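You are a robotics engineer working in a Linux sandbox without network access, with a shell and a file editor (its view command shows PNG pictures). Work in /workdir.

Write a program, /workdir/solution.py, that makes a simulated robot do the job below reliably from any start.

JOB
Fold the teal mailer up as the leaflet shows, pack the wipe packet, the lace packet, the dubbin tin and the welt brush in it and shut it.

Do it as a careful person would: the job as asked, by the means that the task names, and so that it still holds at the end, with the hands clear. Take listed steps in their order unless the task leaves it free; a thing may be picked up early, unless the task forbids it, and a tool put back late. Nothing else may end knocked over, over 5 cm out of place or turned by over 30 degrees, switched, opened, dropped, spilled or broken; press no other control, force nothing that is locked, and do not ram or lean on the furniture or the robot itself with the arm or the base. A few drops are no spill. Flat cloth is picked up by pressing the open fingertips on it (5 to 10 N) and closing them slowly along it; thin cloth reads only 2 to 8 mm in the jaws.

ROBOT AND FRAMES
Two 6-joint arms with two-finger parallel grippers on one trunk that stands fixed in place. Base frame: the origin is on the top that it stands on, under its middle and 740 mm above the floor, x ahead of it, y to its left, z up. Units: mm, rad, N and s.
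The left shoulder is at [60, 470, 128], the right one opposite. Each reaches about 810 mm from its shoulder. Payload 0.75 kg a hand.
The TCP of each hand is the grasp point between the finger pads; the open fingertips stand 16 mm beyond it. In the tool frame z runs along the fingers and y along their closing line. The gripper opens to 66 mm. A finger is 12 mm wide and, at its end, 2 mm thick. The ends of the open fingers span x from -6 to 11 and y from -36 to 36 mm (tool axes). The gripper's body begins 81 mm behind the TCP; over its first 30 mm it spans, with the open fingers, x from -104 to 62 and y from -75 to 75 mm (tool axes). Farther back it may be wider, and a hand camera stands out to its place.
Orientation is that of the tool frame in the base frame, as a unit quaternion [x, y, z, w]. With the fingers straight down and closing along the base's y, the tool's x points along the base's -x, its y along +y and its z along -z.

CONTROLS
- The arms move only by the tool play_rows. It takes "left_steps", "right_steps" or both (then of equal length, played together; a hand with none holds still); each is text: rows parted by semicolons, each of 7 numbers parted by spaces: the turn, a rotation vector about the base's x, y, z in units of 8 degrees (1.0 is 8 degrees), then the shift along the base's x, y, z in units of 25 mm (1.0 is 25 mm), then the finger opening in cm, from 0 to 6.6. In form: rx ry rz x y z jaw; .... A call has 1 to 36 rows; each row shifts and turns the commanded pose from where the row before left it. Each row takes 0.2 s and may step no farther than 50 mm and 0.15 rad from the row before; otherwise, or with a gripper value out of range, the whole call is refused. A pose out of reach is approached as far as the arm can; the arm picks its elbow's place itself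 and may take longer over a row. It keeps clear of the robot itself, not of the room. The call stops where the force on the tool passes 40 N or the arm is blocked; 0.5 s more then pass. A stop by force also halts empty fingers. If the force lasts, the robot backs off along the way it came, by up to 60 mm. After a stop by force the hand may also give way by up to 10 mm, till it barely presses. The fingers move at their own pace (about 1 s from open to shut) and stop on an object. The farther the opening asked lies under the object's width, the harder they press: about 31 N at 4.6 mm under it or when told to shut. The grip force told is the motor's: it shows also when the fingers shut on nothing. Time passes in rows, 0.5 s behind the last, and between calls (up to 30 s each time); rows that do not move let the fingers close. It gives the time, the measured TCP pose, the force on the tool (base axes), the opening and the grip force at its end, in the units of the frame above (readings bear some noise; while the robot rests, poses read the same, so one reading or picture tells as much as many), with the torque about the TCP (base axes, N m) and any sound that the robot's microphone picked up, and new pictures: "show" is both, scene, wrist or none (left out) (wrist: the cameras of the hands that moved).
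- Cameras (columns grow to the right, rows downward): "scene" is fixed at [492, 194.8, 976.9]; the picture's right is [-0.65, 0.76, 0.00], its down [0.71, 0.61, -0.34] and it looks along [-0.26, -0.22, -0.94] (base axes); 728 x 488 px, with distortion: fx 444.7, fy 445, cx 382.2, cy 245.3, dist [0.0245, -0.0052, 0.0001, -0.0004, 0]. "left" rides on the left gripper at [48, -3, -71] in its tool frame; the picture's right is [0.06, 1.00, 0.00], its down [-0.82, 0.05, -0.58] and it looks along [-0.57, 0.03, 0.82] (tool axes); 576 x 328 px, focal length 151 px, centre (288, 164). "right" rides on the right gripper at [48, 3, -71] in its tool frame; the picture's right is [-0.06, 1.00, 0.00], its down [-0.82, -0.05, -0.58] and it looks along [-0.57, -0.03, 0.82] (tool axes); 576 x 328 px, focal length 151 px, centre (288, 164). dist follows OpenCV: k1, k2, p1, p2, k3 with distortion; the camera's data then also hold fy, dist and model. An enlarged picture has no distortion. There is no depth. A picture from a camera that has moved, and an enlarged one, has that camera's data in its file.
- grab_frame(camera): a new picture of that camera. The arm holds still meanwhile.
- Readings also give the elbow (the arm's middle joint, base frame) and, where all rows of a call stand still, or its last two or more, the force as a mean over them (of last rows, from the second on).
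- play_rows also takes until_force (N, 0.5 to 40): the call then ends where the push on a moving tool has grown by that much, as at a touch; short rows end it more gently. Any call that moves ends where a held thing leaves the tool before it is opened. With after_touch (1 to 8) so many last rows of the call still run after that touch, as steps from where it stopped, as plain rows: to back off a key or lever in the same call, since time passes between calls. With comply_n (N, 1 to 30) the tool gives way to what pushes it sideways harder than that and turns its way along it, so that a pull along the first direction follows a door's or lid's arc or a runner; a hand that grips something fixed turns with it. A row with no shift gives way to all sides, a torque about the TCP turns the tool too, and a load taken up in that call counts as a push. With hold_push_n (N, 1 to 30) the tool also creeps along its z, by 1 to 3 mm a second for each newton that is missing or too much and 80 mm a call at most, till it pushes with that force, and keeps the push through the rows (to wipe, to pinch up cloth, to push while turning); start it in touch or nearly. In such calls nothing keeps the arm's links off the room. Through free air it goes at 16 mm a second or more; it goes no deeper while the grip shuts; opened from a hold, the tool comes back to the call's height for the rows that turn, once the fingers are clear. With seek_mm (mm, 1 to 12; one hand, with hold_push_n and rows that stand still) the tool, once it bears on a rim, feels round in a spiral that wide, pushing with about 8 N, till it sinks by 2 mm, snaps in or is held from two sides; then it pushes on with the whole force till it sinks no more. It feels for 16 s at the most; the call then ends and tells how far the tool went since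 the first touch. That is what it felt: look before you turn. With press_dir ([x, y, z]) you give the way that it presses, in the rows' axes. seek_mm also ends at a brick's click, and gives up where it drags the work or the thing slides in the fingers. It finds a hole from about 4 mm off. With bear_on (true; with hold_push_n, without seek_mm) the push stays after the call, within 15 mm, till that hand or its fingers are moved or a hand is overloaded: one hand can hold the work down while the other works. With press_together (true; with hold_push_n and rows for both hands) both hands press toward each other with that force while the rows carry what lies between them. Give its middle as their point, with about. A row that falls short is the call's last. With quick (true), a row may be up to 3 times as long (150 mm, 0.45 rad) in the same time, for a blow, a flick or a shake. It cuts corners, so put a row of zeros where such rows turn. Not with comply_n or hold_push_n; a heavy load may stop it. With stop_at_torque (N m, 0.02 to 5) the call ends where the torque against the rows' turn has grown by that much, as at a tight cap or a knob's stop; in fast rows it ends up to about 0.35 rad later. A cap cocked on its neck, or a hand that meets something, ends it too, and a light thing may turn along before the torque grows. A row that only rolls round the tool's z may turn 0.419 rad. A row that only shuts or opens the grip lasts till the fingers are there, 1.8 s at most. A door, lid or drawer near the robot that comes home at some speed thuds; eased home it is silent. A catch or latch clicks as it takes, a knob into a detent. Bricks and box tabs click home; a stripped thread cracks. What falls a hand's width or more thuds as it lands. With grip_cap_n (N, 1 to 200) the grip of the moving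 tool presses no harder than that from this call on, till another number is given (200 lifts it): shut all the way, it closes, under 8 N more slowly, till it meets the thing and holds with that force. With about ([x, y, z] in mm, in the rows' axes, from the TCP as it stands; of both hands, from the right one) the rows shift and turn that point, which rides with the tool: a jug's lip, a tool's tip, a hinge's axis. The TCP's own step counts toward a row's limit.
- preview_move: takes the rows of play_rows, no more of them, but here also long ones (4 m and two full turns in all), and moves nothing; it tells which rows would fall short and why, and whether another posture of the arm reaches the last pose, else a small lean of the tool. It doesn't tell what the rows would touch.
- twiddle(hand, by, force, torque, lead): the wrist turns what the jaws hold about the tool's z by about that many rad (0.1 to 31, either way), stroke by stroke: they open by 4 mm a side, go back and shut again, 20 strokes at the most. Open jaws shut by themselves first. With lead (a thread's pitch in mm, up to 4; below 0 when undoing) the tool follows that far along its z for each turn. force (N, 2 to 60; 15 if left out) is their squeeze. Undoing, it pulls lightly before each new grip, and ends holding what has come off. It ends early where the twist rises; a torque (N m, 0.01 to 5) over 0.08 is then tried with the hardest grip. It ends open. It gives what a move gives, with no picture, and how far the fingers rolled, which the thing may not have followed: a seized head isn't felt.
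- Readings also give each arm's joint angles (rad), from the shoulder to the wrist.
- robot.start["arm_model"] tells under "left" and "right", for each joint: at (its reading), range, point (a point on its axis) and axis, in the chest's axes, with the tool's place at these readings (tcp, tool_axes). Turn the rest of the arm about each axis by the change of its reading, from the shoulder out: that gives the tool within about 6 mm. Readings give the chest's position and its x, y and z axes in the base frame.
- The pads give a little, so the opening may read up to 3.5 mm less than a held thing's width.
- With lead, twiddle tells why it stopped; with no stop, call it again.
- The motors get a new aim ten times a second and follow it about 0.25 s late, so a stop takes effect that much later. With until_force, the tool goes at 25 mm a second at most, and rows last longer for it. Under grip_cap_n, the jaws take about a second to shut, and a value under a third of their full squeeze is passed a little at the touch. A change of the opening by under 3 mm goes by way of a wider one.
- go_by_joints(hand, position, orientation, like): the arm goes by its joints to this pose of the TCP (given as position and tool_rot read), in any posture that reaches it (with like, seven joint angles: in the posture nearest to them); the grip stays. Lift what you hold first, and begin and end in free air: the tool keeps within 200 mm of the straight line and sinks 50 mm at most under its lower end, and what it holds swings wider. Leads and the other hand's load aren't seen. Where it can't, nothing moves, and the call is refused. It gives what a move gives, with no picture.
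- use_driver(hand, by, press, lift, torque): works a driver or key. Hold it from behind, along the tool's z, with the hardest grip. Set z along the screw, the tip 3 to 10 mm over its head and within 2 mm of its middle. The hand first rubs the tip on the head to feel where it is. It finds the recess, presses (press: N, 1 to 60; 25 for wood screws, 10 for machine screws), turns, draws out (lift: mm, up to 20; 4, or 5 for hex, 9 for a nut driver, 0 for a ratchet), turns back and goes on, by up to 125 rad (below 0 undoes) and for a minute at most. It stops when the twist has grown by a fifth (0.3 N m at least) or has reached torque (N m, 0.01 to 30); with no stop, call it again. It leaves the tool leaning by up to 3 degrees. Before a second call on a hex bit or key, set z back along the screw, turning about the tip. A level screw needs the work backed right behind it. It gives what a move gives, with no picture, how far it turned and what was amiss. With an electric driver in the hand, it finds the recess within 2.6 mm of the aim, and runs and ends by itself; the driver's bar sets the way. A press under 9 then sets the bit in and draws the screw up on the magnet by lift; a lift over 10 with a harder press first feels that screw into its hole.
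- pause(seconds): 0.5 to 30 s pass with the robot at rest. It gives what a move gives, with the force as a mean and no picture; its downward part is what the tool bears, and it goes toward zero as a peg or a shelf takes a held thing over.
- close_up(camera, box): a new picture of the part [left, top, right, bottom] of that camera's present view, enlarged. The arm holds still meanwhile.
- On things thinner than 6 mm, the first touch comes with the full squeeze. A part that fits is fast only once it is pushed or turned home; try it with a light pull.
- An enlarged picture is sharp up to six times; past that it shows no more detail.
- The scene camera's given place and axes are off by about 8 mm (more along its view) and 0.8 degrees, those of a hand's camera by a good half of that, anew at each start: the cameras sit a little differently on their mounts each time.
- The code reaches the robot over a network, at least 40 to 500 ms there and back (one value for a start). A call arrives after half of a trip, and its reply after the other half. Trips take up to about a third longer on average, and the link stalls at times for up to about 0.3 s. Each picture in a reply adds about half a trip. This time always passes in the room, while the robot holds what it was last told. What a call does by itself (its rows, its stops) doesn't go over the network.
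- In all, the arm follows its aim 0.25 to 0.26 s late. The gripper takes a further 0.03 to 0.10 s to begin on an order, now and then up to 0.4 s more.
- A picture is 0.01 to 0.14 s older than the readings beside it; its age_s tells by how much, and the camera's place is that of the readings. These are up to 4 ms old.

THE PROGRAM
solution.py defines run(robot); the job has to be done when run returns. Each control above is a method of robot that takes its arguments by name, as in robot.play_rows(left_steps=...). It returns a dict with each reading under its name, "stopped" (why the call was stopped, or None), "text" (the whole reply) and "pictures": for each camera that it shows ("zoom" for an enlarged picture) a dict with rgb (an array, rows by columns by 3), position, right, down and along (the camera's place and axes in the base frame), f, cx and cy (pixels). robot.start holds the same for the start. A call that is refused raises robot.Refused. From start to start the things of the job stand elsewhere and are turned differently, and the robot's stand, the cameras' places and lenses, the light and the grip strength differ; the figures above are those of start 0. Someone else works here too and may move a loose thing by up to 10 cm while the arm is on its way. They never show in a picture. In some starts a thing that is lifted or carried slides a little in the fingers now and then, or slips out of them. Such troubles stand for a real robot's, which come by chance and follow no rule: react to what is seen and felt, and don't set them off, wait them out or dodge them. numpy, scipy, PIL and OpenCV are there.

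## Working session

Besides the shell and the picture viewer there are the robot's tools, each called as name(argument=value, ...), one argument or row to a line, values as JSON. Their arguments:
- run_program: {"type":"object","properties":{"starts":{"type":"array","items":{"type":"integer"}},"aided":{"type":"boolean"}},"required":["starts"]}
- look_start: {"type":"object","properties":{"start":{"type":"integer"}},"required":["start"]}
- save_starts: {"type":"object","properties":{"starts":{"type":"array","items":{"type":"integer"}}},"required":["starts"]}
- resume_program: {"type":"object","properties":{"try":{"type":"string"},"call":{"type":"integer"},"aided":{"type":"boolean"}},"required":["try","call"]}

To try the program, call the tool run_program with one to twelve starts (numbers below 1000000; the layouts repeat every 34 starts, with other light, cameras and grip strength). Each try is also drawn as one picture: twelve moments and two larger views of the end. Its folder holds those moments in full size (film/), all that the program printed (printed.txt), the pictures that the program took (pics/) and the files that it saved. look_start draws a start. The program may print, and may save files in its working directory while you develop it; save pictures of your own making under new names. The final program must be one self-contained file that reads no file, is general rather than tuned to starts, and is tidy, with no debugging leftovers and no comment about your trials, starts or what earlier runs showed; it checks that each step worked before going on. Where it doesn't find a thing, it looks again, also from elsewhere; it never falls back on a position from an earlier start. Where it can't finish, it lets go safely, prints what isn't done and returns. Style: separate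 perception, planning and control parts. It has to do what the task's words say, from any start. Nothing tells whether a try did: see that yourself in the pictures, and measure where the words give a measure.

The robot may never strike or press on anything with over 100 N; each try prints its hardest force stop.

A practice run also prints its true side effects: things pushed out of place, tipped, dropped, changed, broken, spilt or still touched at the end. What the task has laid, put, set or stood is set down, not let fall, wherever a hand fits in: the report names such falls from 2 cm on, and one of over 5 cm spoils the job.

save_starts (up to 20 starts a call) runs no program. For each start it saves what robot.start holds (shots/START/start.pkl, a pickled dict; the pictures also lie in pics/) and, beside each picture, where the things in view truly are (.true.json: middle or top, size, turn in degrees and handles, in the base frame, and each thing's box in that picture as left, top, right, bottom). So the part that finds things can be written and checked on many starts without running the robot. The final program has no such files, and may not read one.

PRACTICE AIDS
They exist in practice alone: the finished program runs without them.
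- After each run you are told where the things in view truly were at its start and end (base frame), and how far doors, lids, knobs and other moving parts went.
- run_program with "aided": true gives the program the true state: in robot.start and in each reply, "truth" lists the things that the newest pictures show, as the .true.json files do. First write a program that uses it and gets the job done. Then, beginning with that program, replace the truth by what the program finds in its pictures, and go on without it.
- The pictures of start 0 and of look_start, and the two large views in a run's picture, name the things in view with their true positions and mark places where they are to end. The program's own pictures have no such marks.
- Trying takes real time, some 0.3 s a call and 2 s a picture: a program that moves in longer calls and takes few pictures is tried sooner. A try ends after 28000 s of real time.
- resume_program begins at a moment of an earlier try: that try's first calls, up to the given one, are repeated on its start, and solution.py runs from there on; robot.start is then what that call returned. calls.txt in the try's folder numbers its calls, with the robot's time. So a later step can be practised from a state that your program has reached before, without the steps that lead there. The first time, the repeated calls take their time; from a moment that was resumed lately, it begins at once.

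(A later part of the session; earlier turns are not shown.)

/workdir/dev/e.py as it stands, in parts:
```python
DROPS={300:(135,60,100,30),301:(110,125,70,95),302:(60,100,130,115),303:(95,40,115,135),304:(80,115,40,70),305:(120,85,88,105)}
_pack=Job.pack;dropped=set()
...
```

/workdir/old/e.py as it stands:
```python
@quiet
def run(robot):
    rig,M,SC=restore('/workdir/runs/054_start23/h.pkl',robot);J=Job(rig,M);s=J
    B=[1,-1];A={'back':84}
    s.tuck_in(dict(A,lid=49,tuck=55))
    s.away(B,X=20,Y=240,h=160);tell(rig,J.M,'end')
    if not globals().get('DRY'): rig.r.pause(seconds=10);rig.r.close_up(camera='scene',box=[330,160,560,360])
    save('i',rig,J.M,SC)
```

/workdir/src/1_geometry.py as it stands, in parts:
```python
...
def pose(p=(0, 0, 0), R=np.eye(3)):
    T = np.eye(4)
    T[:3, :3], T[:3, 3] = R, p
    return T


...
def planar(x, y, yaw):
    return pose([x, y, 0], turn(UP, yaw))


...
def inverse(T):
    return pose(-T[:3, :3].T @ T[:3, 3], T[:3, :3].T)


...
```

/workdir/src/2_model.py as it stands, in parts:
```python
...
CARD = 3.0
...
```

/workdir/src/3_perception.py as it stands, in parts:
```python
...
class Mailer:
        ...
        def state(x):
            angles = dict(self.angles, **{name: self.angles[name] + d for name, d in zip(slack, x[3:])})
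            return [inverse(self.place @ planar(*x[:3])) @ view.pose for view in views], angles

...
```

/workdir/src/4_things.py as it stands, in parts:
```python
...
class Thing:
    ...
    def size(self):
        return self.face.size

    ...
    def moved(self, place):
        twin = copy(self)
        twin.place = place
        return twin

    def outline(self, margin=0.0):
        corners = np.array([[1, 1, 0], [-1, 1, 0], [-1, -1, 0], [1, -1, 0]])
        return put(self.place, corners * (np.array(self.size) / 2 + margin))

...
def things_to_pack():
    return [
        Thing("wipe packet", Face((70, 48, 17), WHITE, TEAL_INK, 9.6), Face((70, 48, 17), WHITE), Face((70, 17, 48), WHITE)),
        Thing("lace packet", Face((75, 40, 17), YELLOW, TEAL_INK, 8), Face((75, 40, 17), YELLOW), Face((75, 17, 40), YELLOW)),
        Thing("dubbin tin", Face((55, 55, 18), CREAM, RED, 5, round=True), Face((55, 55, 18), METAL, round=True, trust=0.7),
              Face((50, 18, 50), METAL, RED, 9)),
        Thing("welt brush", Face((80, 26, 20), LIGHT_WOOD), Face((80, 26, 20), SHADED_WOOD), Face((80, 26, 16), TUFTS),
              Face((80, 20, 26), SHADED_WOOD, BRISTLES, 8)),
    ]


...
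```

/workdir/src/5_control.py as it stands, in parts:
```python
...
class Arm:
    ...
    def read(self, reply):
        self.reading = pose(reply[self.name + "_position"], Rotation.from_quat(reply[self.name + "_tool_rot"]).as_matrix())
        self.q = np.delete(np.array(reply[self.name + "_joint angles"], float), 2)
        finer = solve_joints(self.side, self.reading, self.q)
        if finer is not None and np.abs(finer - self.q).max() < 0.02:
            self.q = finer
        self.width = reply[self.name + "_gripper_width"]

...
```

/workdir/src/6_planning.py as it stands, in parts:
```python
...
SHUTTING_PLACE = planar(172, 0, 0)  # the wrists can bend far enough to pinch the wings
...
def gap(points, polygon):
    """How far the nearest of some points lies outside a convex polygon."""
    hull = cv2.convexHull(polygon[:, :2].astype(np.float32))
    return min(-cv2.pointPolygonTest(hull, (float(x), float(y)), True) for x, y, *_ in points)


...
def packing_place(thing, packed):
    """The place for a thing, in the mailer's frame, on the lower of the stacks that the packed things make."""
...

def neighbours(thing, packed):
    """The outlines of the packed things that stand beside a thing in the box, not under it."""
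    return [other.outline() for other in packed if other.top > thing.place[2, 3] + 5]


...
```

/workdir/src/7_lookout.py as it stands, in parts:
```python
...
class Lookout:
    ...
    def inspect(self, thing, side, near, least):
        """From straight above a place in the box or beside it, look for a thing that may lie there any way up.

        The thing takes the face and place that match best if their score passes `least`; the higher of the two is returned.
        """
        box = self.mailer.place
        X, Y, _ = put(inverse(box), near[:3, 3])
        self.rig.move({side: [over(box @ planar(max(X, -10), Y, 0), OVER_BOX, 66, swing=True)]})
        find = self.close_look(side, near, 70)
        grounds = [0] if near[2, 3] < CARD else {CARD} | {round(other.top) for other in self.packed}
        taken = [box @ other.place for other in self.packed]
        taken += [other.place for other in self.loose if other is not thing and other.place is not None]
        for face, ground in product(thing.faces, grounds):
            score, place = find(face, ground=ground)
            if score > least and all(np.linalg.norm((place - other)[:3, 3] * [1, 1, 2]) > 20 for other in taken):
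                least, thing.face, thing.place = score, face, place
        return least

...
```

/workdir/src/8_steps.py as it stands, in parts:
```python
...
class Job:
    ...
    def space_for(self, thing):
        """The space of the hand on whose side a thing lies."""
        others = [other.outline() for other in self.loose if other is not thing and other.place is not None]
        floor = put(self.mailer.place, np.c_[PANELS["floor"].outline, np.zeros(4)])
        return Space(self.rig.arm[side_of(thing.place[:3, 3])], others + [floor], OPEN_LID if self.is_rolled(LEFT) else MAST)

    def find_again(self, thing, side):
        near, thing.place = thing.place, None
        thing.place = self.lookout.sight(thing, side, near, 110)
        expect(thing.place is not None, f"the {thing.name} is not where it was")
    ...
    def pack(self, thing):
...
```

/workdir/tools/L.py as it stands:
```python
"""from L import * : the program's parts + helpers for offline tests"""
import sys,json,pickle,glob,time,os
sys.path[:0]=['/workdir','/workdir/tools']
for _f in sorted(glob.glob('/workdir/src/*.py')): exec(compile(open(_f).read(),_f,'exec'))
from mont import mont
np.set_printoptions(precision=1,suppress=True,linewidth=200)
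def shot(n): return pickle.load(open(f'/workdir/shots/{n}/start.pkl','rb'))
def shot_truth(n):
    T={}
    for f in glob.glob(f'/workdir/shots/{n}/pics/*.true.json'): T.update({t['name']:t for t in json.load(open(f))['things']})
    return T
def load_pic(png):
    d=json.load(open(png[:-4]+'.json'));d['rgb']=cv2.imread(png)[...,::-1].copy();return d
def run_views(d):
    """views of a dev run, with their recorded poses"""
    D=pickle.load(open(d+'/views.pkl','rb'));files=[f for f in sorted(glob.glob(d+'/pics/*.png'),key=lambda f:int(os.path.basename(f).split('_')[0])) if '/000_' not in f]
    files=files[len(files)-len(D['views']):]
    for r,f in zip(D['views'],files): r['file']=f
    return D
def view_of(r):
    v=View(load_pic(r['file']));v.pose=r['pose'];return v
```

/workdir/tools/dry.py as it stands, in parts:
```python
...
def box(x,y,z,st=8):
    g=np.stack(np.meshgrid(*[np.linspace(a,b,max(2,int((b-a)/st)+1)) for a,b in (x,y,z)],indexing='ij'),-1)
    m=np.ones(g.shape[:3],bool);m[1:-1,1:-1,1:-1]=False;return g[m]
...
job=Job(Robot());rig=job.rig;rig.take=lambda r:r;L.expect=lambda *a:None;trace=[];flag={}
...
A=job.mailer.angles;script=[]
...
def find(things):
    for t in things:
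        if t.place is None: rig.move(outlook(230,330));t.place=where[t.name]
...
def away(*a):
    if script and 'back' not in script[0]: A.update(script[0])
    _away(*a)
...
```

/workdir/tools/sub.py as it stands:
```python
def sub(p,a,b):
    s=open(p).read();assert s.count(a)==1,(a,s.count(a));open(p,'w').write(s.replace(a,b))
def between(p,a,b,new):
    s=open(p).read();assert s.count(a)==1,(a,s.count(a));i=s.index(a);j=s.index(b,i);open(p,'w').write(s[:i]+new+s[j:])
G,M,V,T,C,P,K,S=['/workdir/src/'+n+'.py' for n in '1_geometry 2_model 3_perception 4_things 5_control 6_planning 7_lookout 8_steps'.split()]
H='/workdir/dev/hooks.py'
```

```bash
cd /workdir/tools; cat > /tmp/e3.py <<'EOF'
from sub import *
sub(T,'trust=0.7','trust=0.52')
between(K,'''        taken = [box @ other.place''','        return least','''        others = [other.outline() for other in self.loose if other is not thing and other.place is not None]
        for face, ground in product(thing.faces, grounds):
            score, place = find(face, ground=ground)
            rests = not ground or abs(ground - ground_under(inverse(box) @ place, self.packed)) < 2
            if score > least and rests and all(gap([place[:3, 3]], outline) > 0 for outline in others):
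                least, thing.face, thing.place = score, face, place
''')
sub(P,'''def neighbours(thing''','''def ground_under(place, packed):
    """The height at which a thing would rest with its middle over this place in the box."""
    return max([other.top for other in packed if gap([place[:3, 3]], other.outline()) < 0] + [CARD])


def neighbours(thing''')
EOF
PYTHONPATH=. python3 /tmp/e3.py; cd ..; sed -n 80,140p tools/dry.py
```

```text
SC={3:[{},{'back ear+':22},{},{'back ear+':95}],4:[{},{'back ear-':22},{},{'back ear-':95}],5:[{},{'front':25},{},{'front':86,'front ear+':-40,'front ear-':-40}],6:[{},{'front ear+':95}],7:[{},{'front ear-':95}],
 8:[{},{'outer+':47,'top+':47,'inner+':5}],9:[{},{},{},{},{'back':80},{'back':87.5},{'outer+':90,'top+':82,'inner+':98,'back':85}],10:[{},{"outer-":47,'top-':47,'inner-':5}],11:[{},{},{"outer-":90,'top-':82,'inner-':98}],
 16:[{},{},{'tuck':56}],17:[{},{'lid':47,'wing+':88,'wing-':88}],18:[{},{},{'lid':97,'tuck':82}]}
_away=job.away
def away(*a):
    if script and 'back' not in script[0]: A.update(script[0])
    _away(*a)
job.away=away
for t in job.loose: t.place=where[t.name]
for i,(title,step) in enumerate(job.steps()):
    if os.environ.get('ONLY') and i not in eval(os.environ['ONLY']):
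        for u in SC.get(i,[]): A.update(u)
        job.mailer.place=SHUTTING_PLACE if i>=12 else ROLLING_PLACE if i>=10 else RAISING_PLACE if i>=9 else FOLDING_PLACE if i>=2 else job.mailer.place
        continue
    print(i,title);script[:]=SC.get(i,[])
    try: step()
    except Trouble as t: print('  !!!',t)
```

```bash
cd /workdir/tools; cat > dry2.py <<'EOF'
"""dry run of the recovery of fallen things"""
s=open('/workdir/tools/dry.py').read();exec(s[:s.index('SC={3')])
A.update({'front':85,'back':84,'outer+':90,'top+':82,'inner+':98,'outer-':90,'top-':82,'inner-':98,'front ear+':90,'front ear-':90,'back ear+':90,'back ear-':90})
job.mailer.place=B=SHUTTING_PLACE;job.away();all4=things_to_pack();state={}
def close_look(side,near,within):
    def find(face,ground=0):
        P=state['place'];ok=face is state['face'] and abs(P[2,3]-ground)<2 and np.abs(P[:2,3]-near[:2,3]).max()<within
        return (0.8,P) if ok else (0,near)
    return find
eye.close_look=close_look;eye.search_table=lambda things:{things[0]:0.3}
def dr(t,f,st,jaw):
    print('    rake',st);state['place']=pose(st)@t.place
    if t.size[2]>30: state['face']=t.faces[1]
    return _dr(t,f,st,jaw)
L.drawing=dr;eye.sight=lambda thing,side,near,within:near
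for k,face,X,Y,g,yaw in [(0,0,-3,134,0,0),(1,0,3,63,3,2),(2,1,0,-166,0,0),(3,0,-4,-31,38,3),(1,2,-3,122,0,0),(2,1,-7,-30,20,0),(3,2,-37,-277,0,12),(0,2,3,62,3,0),(3,0,-5,-78,3,0),(2,2,1,-117,0,6),(3,3,-3,-116,0,5),(2,2,0,-75,3,0),(0,0,15,10,3,30),(1,2,-40,200,0,70),(3,0,-60,-135,0,80)]:
    things=things_to_pack();job.packed[:]=[];job.loose[:]=things[k:]
    for t in things[:k]: job.packed.append(t.moved(packing_place(t,job.packed)))
    t=things[k];t.lifts=1;state.update(face=t.faces[face],place=B@pose([0,0,g])@planar(X,Y,np.radians(yaw)));print(t.name,face,X,Y,g)
    try: job.pack(t);print('    ->',job.packed[-1].place[:3,3],'lifts',t.lifts)
    except Trouble as e: print('  !!!',e)
EOF
python3 dry2.py 23 2>&1 | uniq | cut -c1-150 | head -150
```

```text
   away:66 swing l+r jump
wipe packet 0 -3 134 0
    rake [ 0. 55.  0.]
    -> [ -6. -30.   3.] lifts 0
lace packet 0 3 63 3
    rake [ -9. -33.   0.]
    -> [-6. 30.  3.] lifts 0
dubbin tin 1 0 -166 0
    -> [ -6. -30.  20.] lifts 0
welt brush 0 -4 -31 38
    -> [-6. 30. 20.] lifts 0
lace packet 2 -3 122 0
    rake [ 0. 55.  0.]
    -> [-6. 30.  3.] lifts 0
dubbin tin 1 -7 -30 20
    -> [ -6. -30.  20.] lifts 0
welt brush 2 -37 -277 0
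    -> [-6. 30. 20.] lifts 0
wipe packet 2 3 62 3
    rake [  0. -45.   0.]
    -> [ -6. -30.   3.] lifts 0
welt brush 0 -5 -78 3
    rake [-0.3 15.5  0. ]
    -> [ -5.3 -62.5   3. ] lifts 1
dubbin tin 2 1 -117 0
    rake [  0. -55.   0.]
    -> [ -6. -30.  20.] lifts 0
welt brush 3 -3 -116 0
    rake [  0. -55.   0.]
    -> [-6. 30. 20.] lifts 0
dubbin tin 2 0 -75 3
    rake [ 0. 45.  0.]
    -> [  0. -30.   3.] lifts 1
wipe packet 0 15 10 3
    rake [-21.  20.   0.]
   draw:358 l front 13 front ear+ 13 outer+ 10 top+ 10 inner+ 13
    -> [ -6. -30.   3.] lifts 0
lace packet 2 -40 200 0
    rake [-42.3  15.4   0. ]
    -> [-6. 30.  3.] lifts 0
welt brush 0 -60 -135 0
   rake:417 swing r wing- 2
    rake [  0. -55.   0.]
   draw:356 r wing- 12
   draw:358 r lid 14 wing- 11
    rake [45.  0.  0.]
  !!! the welt brush does not keep its place
```

```bash
cd /workdir; sed -i 's/305:(120,85,88,105)}/305:(120,85,88,105),306:(20,145,55,10),307:(100,75,150,55)}/' dev/e.py; ./mk
```

```text
(no output)
```

run_program(
  starts=[300,301,302,303,304,305],
  aided=true,
)

```text
start 300: the program ran to its end; ended at 1428 s after 897 calls; force stops 0; side effects: kit laces was dropped, not set down; lace packet was let fall 8 cm into its place; picture: runs/078_start300/film.png
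truly, at the start (base frame, mm): teal mailer middle [308.0, 58.0, 2.0], turned 75.0 degrees; wipe packet middle [78.0, 319.0, 9.0], turned 136.0 degrees; teal mailer inside top [304.0, 59.0, 3.0], turned 75.0 degrees; lace packet middle [198.0, 358.0, 9.0], turned 178.0 degrees; dubbin tin middle [146.0, -250.0, 9.0], turned 22.0 degrees; welt brush middle [398.0, -198.0, 10.0], turned 121.0 degrees; teal mailer left outer wall middle [276.0, -67.0, 2.0], turned to -0.0 degrees (shut 90.0, open 0.0); teal mailer left wall top middle [268.0, -100.0, 2.0], turned to 0.0 degrees (shut 90.0, open 0.0); teal mailer left inner wall middle [259.0, -132.0, 2.0], turned to 0.0 degrees (shut 90.0, open 0.0); teal mailer left front ear middle [363.0, -82.0, 2.0], turned to -0.0 degrees (shut 90.0, open 0.0); teal mailer left back ear middle [193.0, -38.0, 2.0], turned to 0.0 degrees (shut 90.0, open 0.0); teal mailer front wall middle [395.0, 35.0, 2.0], turned to 0.0 degrees (shut 90.0, open 0.0); teal mailer back wall middle [222.0, 80.0, 2.0], turned to -0.0 degrees (shut 90.0, open 0.0); teal mailer left lid wing middle [108.0, -4.0, 2.0], turned to 0.0 degrees (shut 90.0, open 0.0); teal mailer right back ear middle [253.0, 197.0, 2.0], turned to 0.0 degrees (shut 90.0, open 0.0); teal mailer right wall top middle [349.0, 215.0, 2.0], turned to 0.0 degrees (shut 90.0, open 0.0)
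truly, at the end (base frame, mm): teal mailer middle [177.0, 1.0, 2.0], turned 86.0 degrees; teal mailer right wall top middle [184.0, 96.0, 63.0], turned to 89.0 degrees (shut 90.0, open 0.0); teal mailer left wall top middle [170.0, -94.0, 63.0], turned to 88.7 degrees (shut 90.0, open 0.0); teal mailer left front ear middle [205.0, -97.0, 33.0], turned to 89.5 degrees (shut 90.0, open 0.0); teal mailer right outer wall middle [184.0, 99.0, 32.0], turned to 89.5 degrees (shut 90.0, open 0.0); teal mailer left outer wall middle [169.0, -97.0, 32.0], turned to 89.5 degrees (shut 90.0, open 0.0); teal mailer right lid wing middle [177.0, 89.0, 40.0], turned to 88.9 degrees (shut 90.0, open 0.0); teal mailer right front ear middle [219.0, 93.0, 33.0], turned to 89.5 degrees (shut 90.0, open 0.0); teal mailer right inner wall middle [184.0, 92.0, 33.0], turned to 90.3 degrees (shut 90.0, open 0.0); teal mailer right back ear middle [148.0, 99.0, 33.0], turned to 89.5 degrees (shut 90.0, open 0.0); teal mailer left lid wing middle [163.0, -86.0, 40.0], turned to 88.9 degrees (shut 90.0, open 0.0); teal mailer left inner wall middle [170.0, -90.0, 33.0], turned to 90.7 degrees (shut 90.0, open 0.0); teal mailer left back ear middle [134.0, -91.0, 33.0], turned to 89.5 degrees (shut 90.0, open 0.0); teal mailer lid middle [169.0, 1.0, 62.0], turned to 95.6 degrees (shut 90.0, open 0.0); teal mailer tuck flap middle [230.0, -3.0, 36.0], turned to 82.7 degrees (shut 90.0, open 0.0); teal mailer front wall middle [238.0, -4.0, 32.0], turned to 85.6 degrees (shut 90.0, open 0.0)
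truly, parts that move: teal mailer left outer wall turns from 90 (shut) to 0 (open) degrees: -0 at the start, -0.1 to 90 on the way, 89.5 at the end; teal mailer left wall top turns from 90 (shut) to 0 (open) degrees: 0 at the start, 0 to 89 on the way, 88.7 at the end; teal mailer left inner wall turns from 90 (shut) to 0 (open) degrees: 0 at the start, 0 to 110 on the way, 90.7 at the end; teal mailer left front ear turns from 90 (shut) to 0 (open) degrees: -0 at the start, -77.7 to 142.4 on the way, 89.5 at the end; teal mailer left back ear turns from 90 (shut) to 0 (open) degrees: 0 at the start, 0 to 92.5 on the way, 89.5 at the end; teal mailer front wall turns from 90 (shut) to 0 (open) degrees: 0 at the start, 0 to 161.2 on the way, 85.6 at the end; teal mailer back wall turns from 90 (shut) to 0 (open) degrees: -0 at the start, -0.3 to 89.9 on the way, 84.3 at the end; teal mailer left lid wing turns from 90 (shut) to 0 (open) degrees: 0 at the start, 0 to 93.8 on the way, 88.9 at the end

start 301: the program ran to its end; ended at 1462 s after 942 calls; force stops 0; side effects: dubbin tin was let fall 4 cm into its place; picture: runs/078_start301/film.png
truly, at the start (base frame, mm): teal mailer middle [244.0, -17.0, 2.0], turned 98.0 degrees; wipe packet middle [169.0, 271.0, 9.0], turned 157.0 degrees; teal mailer inside top [240.0, -17.0, 3.0], turned 98.0 degrees; lace packet middle [348.0, 339.0, 9.0], turned 77.0 degrees; dubbin tin middle [361.0, -384.0, 9.0], turned 70.0 degrees; welt brush middle [239.0, -318.0, 10.0], turned -63.0 degrees; teal mailer right front ear middle [315.0, 115.0, 2.0], turned to -0.0 degrees (shut 90.0, open 0.0); teal mailer right outer wall middle [227.0, 111.0, 2.0], turned to -0.0 degrees (shut 90.0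, open 0.0); teal mailer front wall middle [333.0, -4.0, 2.0], turned to 0.0 degrees (shut 90.0, open 0.0); teal mailer right wall top middle [222.0, 145.0, 2.0], turned to 0.0 degrees (shut 90.0, open 0.0); teal mailer right inner wall middle [218.0, 178.0, 2.0], turned to 0.0 degrees (shut 90.0, open 0.0); teal mailer left wall top middle [267.0, -178.0, 2.0], turned to 0.0 degrees (shut 90.0, open 0.0); teal mailer left outer wall middle [262.0, -144.0, 2.0], turned to -0.0 degrees (shut 90.0, open 0.0); teal mailer left front ear middle [348.0, -125.0, 2.0], turned to -0.0 degrees (shut 90.0, open 0.0); teal mailer left inner wall middle [271.0, -211.0, 2.0], turned to 0.0 degrees (shut 90.0, open 0.0); teal mailer right back ear middle [141.0, 91.0, 2.0], turned to 0.0 degrees (shut 90.0, open 0.0)
truly, at the end (base frame, mm): teal mailer middle [173.0, 4.0, 2.0], turned 84.0 degrees; teal mailer right wall top middle [183.0, 99.0, 63.0], turned to 88.7 degrees (shut 90.0, open 0.0); teal mailer left wall top middle [164.0, -90.0, 63.0], turned to 88.6 degrees (shut 90.0, open 0.0); teal mailer right outer wall middle [183.0, 102.0, 32.0], turned to 89.5 degrees (shut 90.0, open 0.0); teal mailer right lid wing middle [176.0, 92.0, 41.0], turned to 88.9 degrees (shut 90.0, open 0.0); teal mailer right front ear middle [217.0, 96.0, 33.0], turned to 89.5 degrees (shut 90.0, open 0.0); teal mailer right inner wall middle [182.0, 95.0, 33.0], turned to 90.6 degrees (shut 90.0, open 0.0); teal mailer right back ear middle [147.0, 103.0, 33.0], turned to 89.5 degrees (shut 90.0, open 0.0); teal mailer left front ear middle [198.0, -94.0, 33.0], turned to 89.5 degrees (shut 90.0, open 0.0); teal mailer left outer wall middle [163.0, -94.0, 32.0], turned to 89.5 degrees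 (shut 90.0, open 0.0); teal mailer left lid wing middle [158.0, -82.0, 41.0], turned to 88.9 degrees (shut 90.0, open 0.0); teal mailer left inner wall middle [164.0, -87.0, 33.0], turned to 90.8 degrees (shut 90.0, open 0.0); teal mailer left back ear middle [128.0, -87.0, 33.0], turned to 89.5 degrees (shut 90.0, open 0.0); teal mailer lid middle [165.0, 5.0, 64.0], turned to 94.4 degrees (shut 90.0, open 0.0); teal mailer tuck flap middle [226.0, -1.0, 38.0], turned to 83.8 degrees (shut 90.0, open 0.0); teal mailer front wall middle [234.0, -2.0, 32.0], turned to 85.8 degrees (shut 90.0, open 0.0)
truly, parts that move: teal mailer right front ear turns from 90 (shut) to 0 (open) degrees: -0 at the start, -77.8 to 119.9 on the way, 89.5 at the end; teal mailer right outer wall turns from 90 (shut) to 0 (open) degrees: -0 at the start, -0 to 90.3 on the way, 89.5 at the end; teal mailer front wall turns from 90 (shut) to 0 (open) degrees: 0 at the start, 0 to 161.2 on the way, 85.8 at the end; teal mailer right wall top turns from 90 (shut) to 0 (open) degrees: 0 at the start, 0 to 92.6 on the way, 88.7 at the end; teal mailer right inner wall turns from 90 (shut) to 0 (open) degrees: 0 at the start, 0 to 110.2 on the way, 90.6 at the end; teal mailer left wall top turns from 90 (shut) to 0 (open) degrees: 0 at the start, 0 to 88.8 on the way, 88.6 at the end; teal mailer left outer wall turns from 90 (shut) to 0 (open) degrees: -0 at the start, -0.1 to 90 on the way, 89.5 at the end; teal mailer left front ear turns from 90 (shut) to 0 (open) degrees: -0 at the start, -77.8 to 140.6 on the way, 89.5 at the end

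start 302: the program ran to its end; ended at 1854 s after 1092 calls; force stops 0; side effects: kit wipes was dropped, not set down; wipe packet was let fall 7 cm into its place; picture: runs/078_start302/film.png
truly, at the start (base frame, mm): teal mailer middle [271.0, -25.0, 2.0], turned 67.0 degrees; wipe packet middle [193.0, 244.0, 9.0], turned -153.0 degrees; teal mailer inside top [267.0, -24.0, 3.0], turned 67.0 degrees; lace packet middle [270.0, 376.0, 9.0], turned -27.0 degrees; dubbin tin middle [50.0, -204.0, 9.0], turned -74.0 degrees; welt brush middle [192.0, -307.0, 10.0], turned -14.0 degrees; teal mailer right inner wall middle [347.0, 156.0, 2.0], turned to 0.0 degrees (shut 90.0, open 0.0); teal mailer right wall top middle [334.0, 125.0, 2.0], turned to 0.0 degrees (shut 90.0, open 0.0); teal mailer right outer wall middle [321.0, 94.0, 2.0], turned to -0.0 degrees (shut 90.0, open 0.0); teal mailer right front ear middle [399.0, 52.0, 2.0], turned to -0.0 degrees (shut 90.0, open 0.0); teal mailer left front ear middle [305.0, -171.0, 2.0], turned to -0.0 degrees (shut 90.0, open 0.0); teal mailer front wall middle [353.0, -60.0, 2.0], turned to 0.0 degrees (shut 90.0, open 0.0); teal mailer right back ear middle [237.0, 121.0, 2.0], turned to 0.0 degrees (shut 90.0, open 0.0); teal mailer left outer wall middle [220.0, -144.0, 2.0], turned to -0.0 degrees (shut 90.0, open 0.0); teal mailer left wall top middle [207.0, -175.0, 2.0], turned to 0.0 degrees (shut 90.0, open 0.0); teal mailer left inner wall middle [194.0, -206.0, 2.0], turned to 0.0 degrees (shut 90.0, open 0.0)
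truly, at the end (base frame, mm): teal mailer middle [171.0, -7.0, 2.0], turned 79.0 degrees; teal mailer left wall top middle [153.0, -100.0, 63.0], turned to 90.6 degrees (shut 90.0, open 0.0); teal mailer right wall top middle [189.0, 87.0, 63.0], turned to 90.8 degrees (shut 90.0, open 0.0); teal mailer left front ear middle [187.0, -107.0, 33.0], turned to 89.5 degrees (shut 90.0, open 0.0); teal mailer left outer wall middle [152.0, -104.0, 32.0], turned to 89.5 degrees (shut 90.0, open 0.0); teal mailer left lid wing middle [148.0, -92.0, 41.0], turned to 88.9 degrees (shut 90.0, open 0.0); teal mailer right outer wall middle [190.0, 90.0, 32.0], turned to 89.5 degrees (shut 90.0, open 0.0); teal mailer left inner wall middle [153.0, -97.0, 32.0], turned to 88.7 degrees (shut 90.0, open 0.0); teal mailer right back ear middle [154.0, 93.0, 33.0], turned to 89.5 degrees (shut 90.0, open 0.0); teal mailer right inner wall middle [189.0, 83.0, 32.0], turned to 88.5 degrees (shut 90.0, open 0.0); teal mailer right front ear middle [224.0, 80.0, 33.0], turned to 89.5 degrees (shut 90.0, open 0.0); teal mailer left back ear middle [118.0, -93.0, 33.0], turned to 89.5 degrees (shut 90.0, open 0.0); teal mailer lid middle [164.0, -6.0, 63.0], turned to 94.5 degrees (shut 90.0, open 0.0); teal mailer tuck flap middle [223.0, -17.0, 37.0], turned to 83.8 degrees (shut 90.0, open 0.0); teal mailer front wall middle [231.0, -19.0, 32.0], turned to 85.6 degrees (shut 90.0, open 0.0); teal mailer back wall middle [110.0, 5.0, 32.0], turned to 84.5 degrees (shut 90.0, open 0.0)
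truly, parts that move: teal mailer right inner wall turns from 90 (shut) to 0 (open) degrees: 0 at the start, 0 to 110.7 on the way, 88.5 at the end; teal mailer right wall top turns from 90 (shut) to 0 (open) degrees: 0 at the start, 0 to 91.5 on the way, 90.8 at the end; teal mailer right outer wall turns from 90 (shut) to 0 (open) degrees: -0 at the start, -0 to 90 on the way, 89.5 at the end; teal mailer right front ear turns from 90 (shut) to 0 (open) degrees: -0 at the start, -77.1 to 141.6 on the way, 89.5 at the end; teal mailer left front ear turns from 90 (shut) to 0 (open) degrees: -0 at the start, -77.1 to 131.7 on the way, 89.5 at the end; teal mailer front wall turns from 90 (shut) to 0 (open) degrees: 0 at the start, 0 to 161 on the way, 85.6 at the end; teal mailer right back ear turns from 90 (shut) to 0 (open) degrees: 0 at the start, 0 to 89.7 on the way, 89.5 at the end; teal mailer left outer wall turns from 90 (shut) to 0 (open) degrees: -0 at the start, -0.1 to 90 on the way, 89.5 at the end

start 303: the program ran to its end; ended at 1360 s after 925 calls; force stops 0; side effects: kit wipes was dropped, not set down; wipe packet was let fall 6 cm into its place; picture: runs/078_start303/film.png
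truly, at the start (base frame, mm): teal mailer middle [232.0, 52.0, 2.0], turned 77.0 degrees; wipe packet middle [196.0, 391.0, 9.0], turned -129.0 degrees; teal mailer inside top [228.0, 53.0, 3.0], turned 77.0 degrees; lace packet middle [307.0, 376.0, 9.0], turned 51.0 degrees; dubbin tin middle [240.0, -291.0, 9.0], turned 13.0 degrees; welt brush middle [123.0, -341.0, 10.0], turned 153.0 degrees; teal mailer left front ear middle [290.0, -86.0, 2.0], turned to -0.0 degrees (shut 90.0, open 0.0); teal mailer front wall middle [319.0, 32.0, 2.0], turned to 0.0 degrees (shut 90.0, open 0.0); teal mailer right inner wall middle [277.0, 243.0, 2.0], turned to 0.0 degrees (shut 90.0, open 0.0); teal mailer left outer wall middle [203.0, -73.0, 2.0], turned to -0.0 degrees (shut 90.0, open 0.0); teal mailer right wall top middle [269.0, 211.0, 2.0], turned to 0.0 degrees (shut 90.0, open 0.0); teal mailer left wall top middle [195.0, -106.0, 2.0], turned to 0.0 degrees (shut 90.0, open 0.0); teal mailer right outer wall middle [262.0, 178.0, 2.0], turned to -0.0 degrees (shut 90.0, open 0.0); teal mailer right front ear middle [346.0, 150.0, 2.0], turned to -0.0 degrees (shut 90.0, open 0.0); teal mailer left inner wall middle [187.0, -139.0, 2.0], turned to 0.0 degrees (shut 90.0, open 0.0); teal mailer right back ear middle [174.0, 190.0, 2.0], turned to 0.0 degrees (shut 90.0, open 0.0)
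truly, at the end (base frame, mm): teal mailer middle [176.0, 0.0, 2.0], turned 85.0 degrees; wipe packet middle [180.0, 47.0, 12.0], turned 176.0 degrees; teal mailer inside top [172.0, 1.0, 3.0], turned 85.0 degrees; lace packet middle [170.0, -31.0, 12.0], turned -4.0 degrees; dubbin tin middle [168.0, -33.0, 29.0], turned -13.0 degrees; teal mailer right wall top middle [184.0, 95.0, 63.0], turned to 88.8 degrees (shut 90.0, open 0.0); teal mailer left wall top middle [168.0, -95.0, 63.0], turned to 88.6 degrees (shut 90.0, open 0.0); teal mailer left front ear middle [204.0, -97.0, 33.0], turned to 89.5 degrees (shut 90.0, open 0.0); teal mailer right outer wall middle [184.0, 98.0, 32.0], turned to 89.5 degrees (shut 90.0, open 0.0); teal mailer left outer wall middle [168.0, -98.0, 32.0], turned to 89.5 degrees (shut 90.0, open 0.0); teal mailer right lid wing middle [176.0, 88.0, 40.0], turned to 88.9 degrees (shut 90.0, open 0.0); teal mailer right front ear middle [219.0, 92.0, 33.0], turned to 89.5 degrees (shut 90.0, open 0.0); teal mailer left lid wing middle [162.0, -86.0, 40.0], turned to 88.9 degrees (shut 90.0, open 0.0); teal mailer right inner wall middle [183.0, 91.0, 33.0], turned to 90.5 degrees (shut 90.0, open 0.0); teal mailer left inner wall middle [169.0, -91.0, 33.0], turned to 90.8 degrees (shut 90.0, open 0.0); teal mailer right back ear middle [148.0, 98.0, 33.0], turned to 89.5 degrees (shut 90.0, open 0.0)
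truly, parts that move: teal mailer left front ear turns from 90 (shut) to 0 (open) degrees: -0 at the start, -75.7 to 144.3 on the way, 89.5 at the end; teal mailer front wall turns from 90 (shut) to 0 (open) degrees: 0 at the start, 0 to 160.8 on the way, 84.9 at the end; teal mailer right inner wall turns from 90 (shut) to 0 (open) degrees: 0 at the start, 0 to 106 on the way, 90.5 at the end; teal mailer left outer wall turns from 90 (shut) to 0 (open) degrees: -0 at the start, -0 to 90 on the way, 89.5 at the end; teal mailer right wall top turns from 90 (shut) to 0 (open) degrees: 0 at the start, 0 to 96.9 on the way, 88.8 at the end; teal mailer left wall top turns from 90 (shut) to 0 (open) degrees: 0 at the start, 0 to 88.7 on the way, 88.6 at the end; teal mailer right outer wall turns from 90 (shut) to 0 (open) degrees: -0 at the start, -0 to 90.1 on the way, 89.5 at the end; teal mailer right front ear turns from 90 (shut) to 0 (open) degrees: -0 at the start, -75.7 to 131.5 on the way, 89.5 at the end

start 304: the program ran to its end; ended at 1245 s after 894 calls; force stops 0; side effects: kit tin was dropped, not set down; kit brush was dropped, not set down; dubbin tin was let fall 6 cm into its place; welt brush was let fall 7 cm into its place; picture: runs/078_start304/film.png
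truly, at the start (base frame, mm): teal mailer middle [200.0, -22.0, 2.0], turned 102.0 degrees; wipe packet middle [29.0, 184.0, 9.0], turned -30.0 degrees; teal mailer inside top [196.0, -23.0, 3.0], turned 102.0 degrees; lace packet middle [256.0, 279.0, 9.0], turned 171.0 degrees; dubbin tin middle [274.0, -329.0, 9.0], turned -58.0 degrees; welt brush middle [85.0, -275.0, 10.0], turned -55.0 degrees; teal mailer right front ear middle [261.0, 115.0, 2.0], turned to -0.0 degrees (shut 90.0, open 0.0); teal mailer front wall middle [287.0, -3.0, 2.0], turned to 0.0 degrees (shut 90.0, open 0.0); teal mailer right outer wall middle [173.0, 104.0, 2.0], turned to -0.0 degrees (shut 90.0, open 0.0); teal mailer left inner wall middle [242.0, -214.0, 2.0], turned to 0.0 degrees (shut 90.0, open 0.0); teal mailer left front ear middle [312.0, -122.0, 2.0], turned to -0.0 degrees (shut 90.0, open 0.0); teal mailer right wall top middle [166.0, 137.0, 2.0], turned to 0.0 degrees (shut 90.0, open 0.0); teal mailer left wall top middle [234.0, -181.0, 2.0], turned to 0.0 degrees (shut 90.0, open 0.0); teal mailer right inner wall middle [159.0, 170.0, 2.0], turned to 0.0 degrees (shut 90.0, open 0.0); teal mailer left outer wall middle [227.0, -148.0, 2.0], turned to -0.0 degrees (shut 90.0, open 0.0); teal mailer right back ear middle [88.0, 78.0, 2.0], turned to 0.0 degrees (shut 90.0, open 0.0)
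truly, at the end (base frame, mm): teal mailer middle [170.0, -2.0, 2.0], turned 82.0 degrees; teal mailer left wall top middle [157.0, -97.0, 63.0], turned to 88.2 degrees (shut 90.0, open 0.0); teal mailer right wall top middle [182.0, 92.0, 63.0], turned to 88.6 degrees (shut 90.0, open 0.0); teal mailer left front ear middle [192.0, -102.0, 33.0], turned to 89.5 degrees (shut 90.0, open 0.0); teal mailer left outer wall middle [156.0, -100.0, 32.0], turned to 89.5 degrees (shut 90.0, open 0.0); teal mailer right outer wall middle [183.0, 95.0, 32.0], turned to 89.5 degrees (shut 90.0, open 0.0); teal mailer right lid wing middle [174.0, 85.0, 39.0], turned to 88.9 degrees (shut 90.0, open 0.0); teal mailer left inner wall middle [157.0, -93.0, 33.0], turned to 91.1 degrees (shut 90.0, open 0.0); teal mailer right back ear middle [147.0, 97.0, 33.0], turned to 89.5 degrees (shut 90.0, open 0.0); teal mailer left lid wing middle [151.0, -88.0, 39.0], turned to 88.9 degrees (shut 90.0, open 0.0); teal mailer right inner wall middle [182.0, 88.0, 33.0], turned to 90.7 degrees (shut 90.0, open 0.0); teal mailer right front ear middle [218.0, 87.0, 33.0], turned to 89.5 degrees (shut 90.0, open 0.0); teal mailer left back ear middle [121.0, -92.0, 33.0], turned to 89.5 degrees (shut 90.0, open 0.0); teal mailer lid middle [162.0, -1.0, 61.0], turned to 96.6 degrees (shut 90.0, open 0.0); teal mailer tuck flap middle [222.0, -10.0, 34.0], turned to 81.8 degrees (shut 90.0, open 0.0); teal mailer front wall middle [231.0, -11.0, 32.0], turned to 84.8 degrees (shut 90.0, open 0.0)
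truly, parts that move: teal mailer right front ear turns from 90 (shut) to 0 (open) degrees: -0 at the start, -77.3 to 132.7 on the way, 89.5 at the end; teal mailer front wall turns from 90 (shut) to 0 (open) degrees: 0 at the start, 0 to 161.1 on the way, 84.8 at the end; teal mailer right outer wall turns from 90 (shut) to 0 (open) degrees: -0 at the start, -0 to 90.4 on the way, 89.5 at the end; teal mailer left inner wall turns from 90 (shut) to 0 (open) degrees: 0 at the start, 0 to 110.5 on the way, 91.1 at the end; teal mailer left front ear turns from 90 (shut) to 0 (open) degrees: -0 at the start, -77.3 to 144.3 on the way, 89.5 at the end; teal mailer right wall top turns from 90 (shut) to 0 (open) degrees: 0 at the start, 0 to 97.5 on the way, 88.6 at the end; teal mailer left wall top turns from 90 (shut) to 0 (open) degrees: 0 at the start, 0 to 88.6 on the way, 88.2 at the end; teal mailer right inner wall turns from 90 (shut) to 0 (open) degrees: 0 at the start, 0 to 109.3 on the way, 90.7 at the end

start 305: the program ran to its end; ended at 1328 s after 886 calls; force stops 0; side effects: kit laces was dropped, not set down; lace packet was let fall 7 cm into its place; picture: runs/078_start305/film.png
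truly, at the start (base frame, mm): teal mailer middle [197.0, 7.0, 2.0], turned 77.0 degrees; wipe packet middle [261.0, 357.0, 9.0], turned 62.0 degrees; teal mailer inside top [193.0, 8.0, 3.0], turned 77.0 degrees; lace packet middle [114.0, 284.0, 9.0], turned 151.0 degrees; dubbin tin middle [240.0, -284.0, 9.0], turned -75.0 degrees; welt brush middle [0.0, -309.0, 10.0], turned 116.0 degrees; teal mailer right front ear middle [311.0, 105.0, 2.0], turned to -0.0 degrees (shut 90.0, open 0.0); teal mailer left front ear middle [256.0, -131.0, 2.0], turned to -0.0 degrees (shut 90.0, open 0.0); teal mailer front wall middle [284.0, -13.0, 2.0], turned to 0.0 degrees (shut 90.0, open 0.0); teal mailer right outer wall middle [227.0, 133.0, 2.0], turned to -0.0 degrees (shut 90.0, open 0.0); teal mailer right wall top middle [234.0, 166.0, 2.0], turned to 0.0 degrees (shut 90.0, open 0.0); teal mailer left outer wall middle [168.0, -118.0, 2.0], turned to -0.0 degrees (shut 90.0, open 0.0); teal mailer right inner wall middle [242.0, 198.0, 2.0], turned to 0.0 degrees (shut 90.0, open 0.0); teal mailer left wall top middle [160.0, -151.0, 2.0], turned to 0.0 degrees (shut 90.0, open 0.0); teal mailer left inner wall middle [153.0, -184.0, 2.0], turned to 0.0 degrees (shut 90.0, open 0.0); teal mailer right back ear middle [139.0, 145.0, 2.0], turned to 0.0 degrees (shut 90.0, open 0.0)
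truly, at the end (base frame, mm): teal mailer middle [169.0, -3.0, 2.0], turned 85.0 degrees; wipe packet middle [162.0, -34.0, 12.0], turned -6.0 degrees; teal mailer inside top [165.0, -3.0, 3.0], turned 85.0 degrees; lace packet middle [173.0, 44.0, 12.0], turned 177.0 degrees; dubbin tin middle [155.0, -33.0, 29.0], turned 84.0 degrees; teal mailer left wall top middle [161.0, -98.0, 63.0], turned to 87.5 degrees (shut 90.0, open 0.0); teal mailer right wall top middle [177.0, 92.0, 63.0], turned to 88.0 degrees (shut 90.0, open 0.0); teal mailer left front ear middle [196.0, -101.0, 33.0], turned to 89.5 degrees (shut 90.0, open 0.0); teal mailer left outer wall middle [160.0, -101.0, 32.0], turned to 89.5 degrees (shut 90.0, open 0.0); teal mailer right outer wall middle [177.0, 95.0, 32.0], turned to 89.5 degrees (shut 90.0, open 0.0); teal mailer left lid wing middle [155.0, -89.0, 40.0], turned to 88.9 degrees (shut 90.0, open 0.0); teal mailer left inner wall middle [161.0, -94.0, 33.0], turned to 91.8 degrees (shut 90.0, open 0.0); teal mailer right front ear middle [212.0, 89.0, 33.0], turned to 89.5 degrees (shut 90.0, open 0.0); teal mailer right inner wall middle [177.0, 88.0, 33.0], turned to 91.3 degrees (shut 90.0, open 0.0); teal mailer right back ear middle [141.0, 95.0, 33.0], turned to 89.5 degrees (shut 90.0, open 0.0); teal mailer left back ear middle [125.0, -95.0, 33.0], turned to 89.5 degrees (shut 90.0, open 0.0)
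truly, parts that move: teal mailer right front ear turns from 90 (shut) to 0 (open) degrees: -0 at the start, -76.2 to 142.8 on the way, 89.5 at the end; teal mailer left front ear turns from 90 (shut) to 0 (open) degrees: -0 at the start, -76.2 to 141.4 on the way, 89.5 at the end; teal mailer front wall turns from 90 (shut) to 0 (open) degrees: 0 at the start, 0 to 160.8 on the way, 84.9 at the end; teal mailer right outer wall turns from 90 (shut) to 0 (open) degrees: -0 at the start, -0 to 90.1 on the way, 89.5 at the end; teal mailer right wall top turns from 90 (shut) to 0 (open) degrees: 0 at the start, 0 to 95.5 on the way, 88 at the end; teal mailer left outer wall turns from 90 (shut) to 0 (open) degrees: -0 at the start, -0 to 90.2 on the way, 89.5 at the end; teal mailer right inner wall turns from 90 (shut) to 0 (open) degrees: 0 at the start, 0 to 110.7 on the way, 91.3 at the end; teal mailer left wall top turns from 90 (shut) to 0 (open) degrees: 0 at the start, 0 to 87.9 on the way, 87.5 at the end
```

```bash
cd /workdir; for d in runs/078_*; do echo == $d; grep -vE "^ |^STEP|^END|test drop" $d/log.txt | sed -E 's/(b|f)ear[+-]=[0-9]+ //g; s/(inner|outer|top)[+-]=[0-9]+ //g' | cut -c1-120 | uniq -c; done
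```

```text
== runs/078_start300
      1 make room: the welt brush is not where it was
      1 TESTDROP wipe packet 135 -> (2 132 9) tilt 0 yaw -179.0 view 143
      1 TESTDROP lace packet 60 -> (3 60 12) tilt 0 yaw -178.0 view 162
      1 TESTDROP dubbin tin -100 -> (2 -253 9) tilt 0 yaw -26.0 view 208
      1 TESTDROP welt brush -30 -> (-4 -15 48) tilt 0 yaw -138.0 view 223
      1 DONE #897 back=84 front=86 lid=96 tuck=83 wing+=89 wing-=89
== runs/078_start301
      1 TESTDROP wipe packet 110 -> (-1 152 9) tilt 180 yaw 180.0 view 143
      1 TESTDROP lace packet 125 -> (-4 124 9) tilt 0 yaw 0.0 view 180
      1 TESTDROP dubbin tin -70 -> (-37 -80 30) tilt 88 yaw -2.0 view 199
      3 pack the dubbin tin: the dubbin tin is not clearly seen
      1 SKIPPED pack the dubbin tin
      1 TESTDROP welt brush -95 -> (-4 -228 10) tilt 180 yaw -25.0 view 280
      1 DONE #942 back=84 front=86 lid=94 tuck=84 wing+=89 wing-=89
== runs/078_start302
      1 TESTDROP wipe packet 60 -> (6 57 12) tilt 0 yaw 180.0 view 134
      1 TESTDROP lace packet 100 -> (6 144 9) tilt 180 yaw -2.0 view 180
      1 TESTDROP dubbin tin -130 -> (1 -131 9) tilt 0 yaw -113.0 view 217
      1 TESTDROP welt brush -115 -> (3 -117 10) tilt 0 yaw -3.0 view 236
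      1 pack the welt brush: the welt brush is not where it was
      1 pack the welt brush: the welt brush does not lie where it was put
      1 DONE #1092 back=84 front=86 lid=94 tuck=84 wing+=89 wing-=89
== runs/078_start303
      1 TESTDROP wipe packet 95 -> (2 46 12) tilt 180 yaw -179.0 view 137
      1 TESTDROP lace packet 40 -> (2 39 29) tilt 0 yaw 1.0 view 183
      1 TESTDROP dubbin tin -115 -> (4 -185 9) tilt 180 yaw 5.0 view 215
      1 TESTDROP welt brush -135 -> (1 -135 10) tilt 0 yaw -175.0 view 252
      1 DONE #925 back=84 front=85 lid=95 tuck=83 wing+=89 wing-=89
== runs/078_start304
      1 TESTDROP wipe packet 80 -> (-1 30 12) tilt 180 yaw 0.0 view 136
      1 pack the lace packet: stopped in row 14 (left hand): the held thing left the tool; the commanded pose is now the measure
      1 TESTDROP dubbin tin -40 -> (3 -28 29) tilt 0 yaw -59.0 view 185
      1 TESTDROP welt brush -70 -> (2 -77 16) tilt 90 yaw 0.0 view 219
      1 DONE #894 back=84 front=85 lid=97 tuck=82 wing+=89 wing-=89
== runs/078_start305
      1 TESTDROP wipe packet 120 -> (-0 120 85) tilt 4 yaw -1.0 view 132
      1 TESTDROP lace packet 85 -> (-0 47 12) tilt 180 yaw -179.0 view 153
      1 TESTDROP dubbin tin -88 -> (1 -55 29) tilt 180 yaw 89.0 view 199
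      1 TESTDROP welt brush -105 -> (4 -282 10) tilt 0 yaw 9.0 view 235
      1 DONE #886 back=84 front=85 lid=96 tuck=83 wing+=89 wing-=89
```

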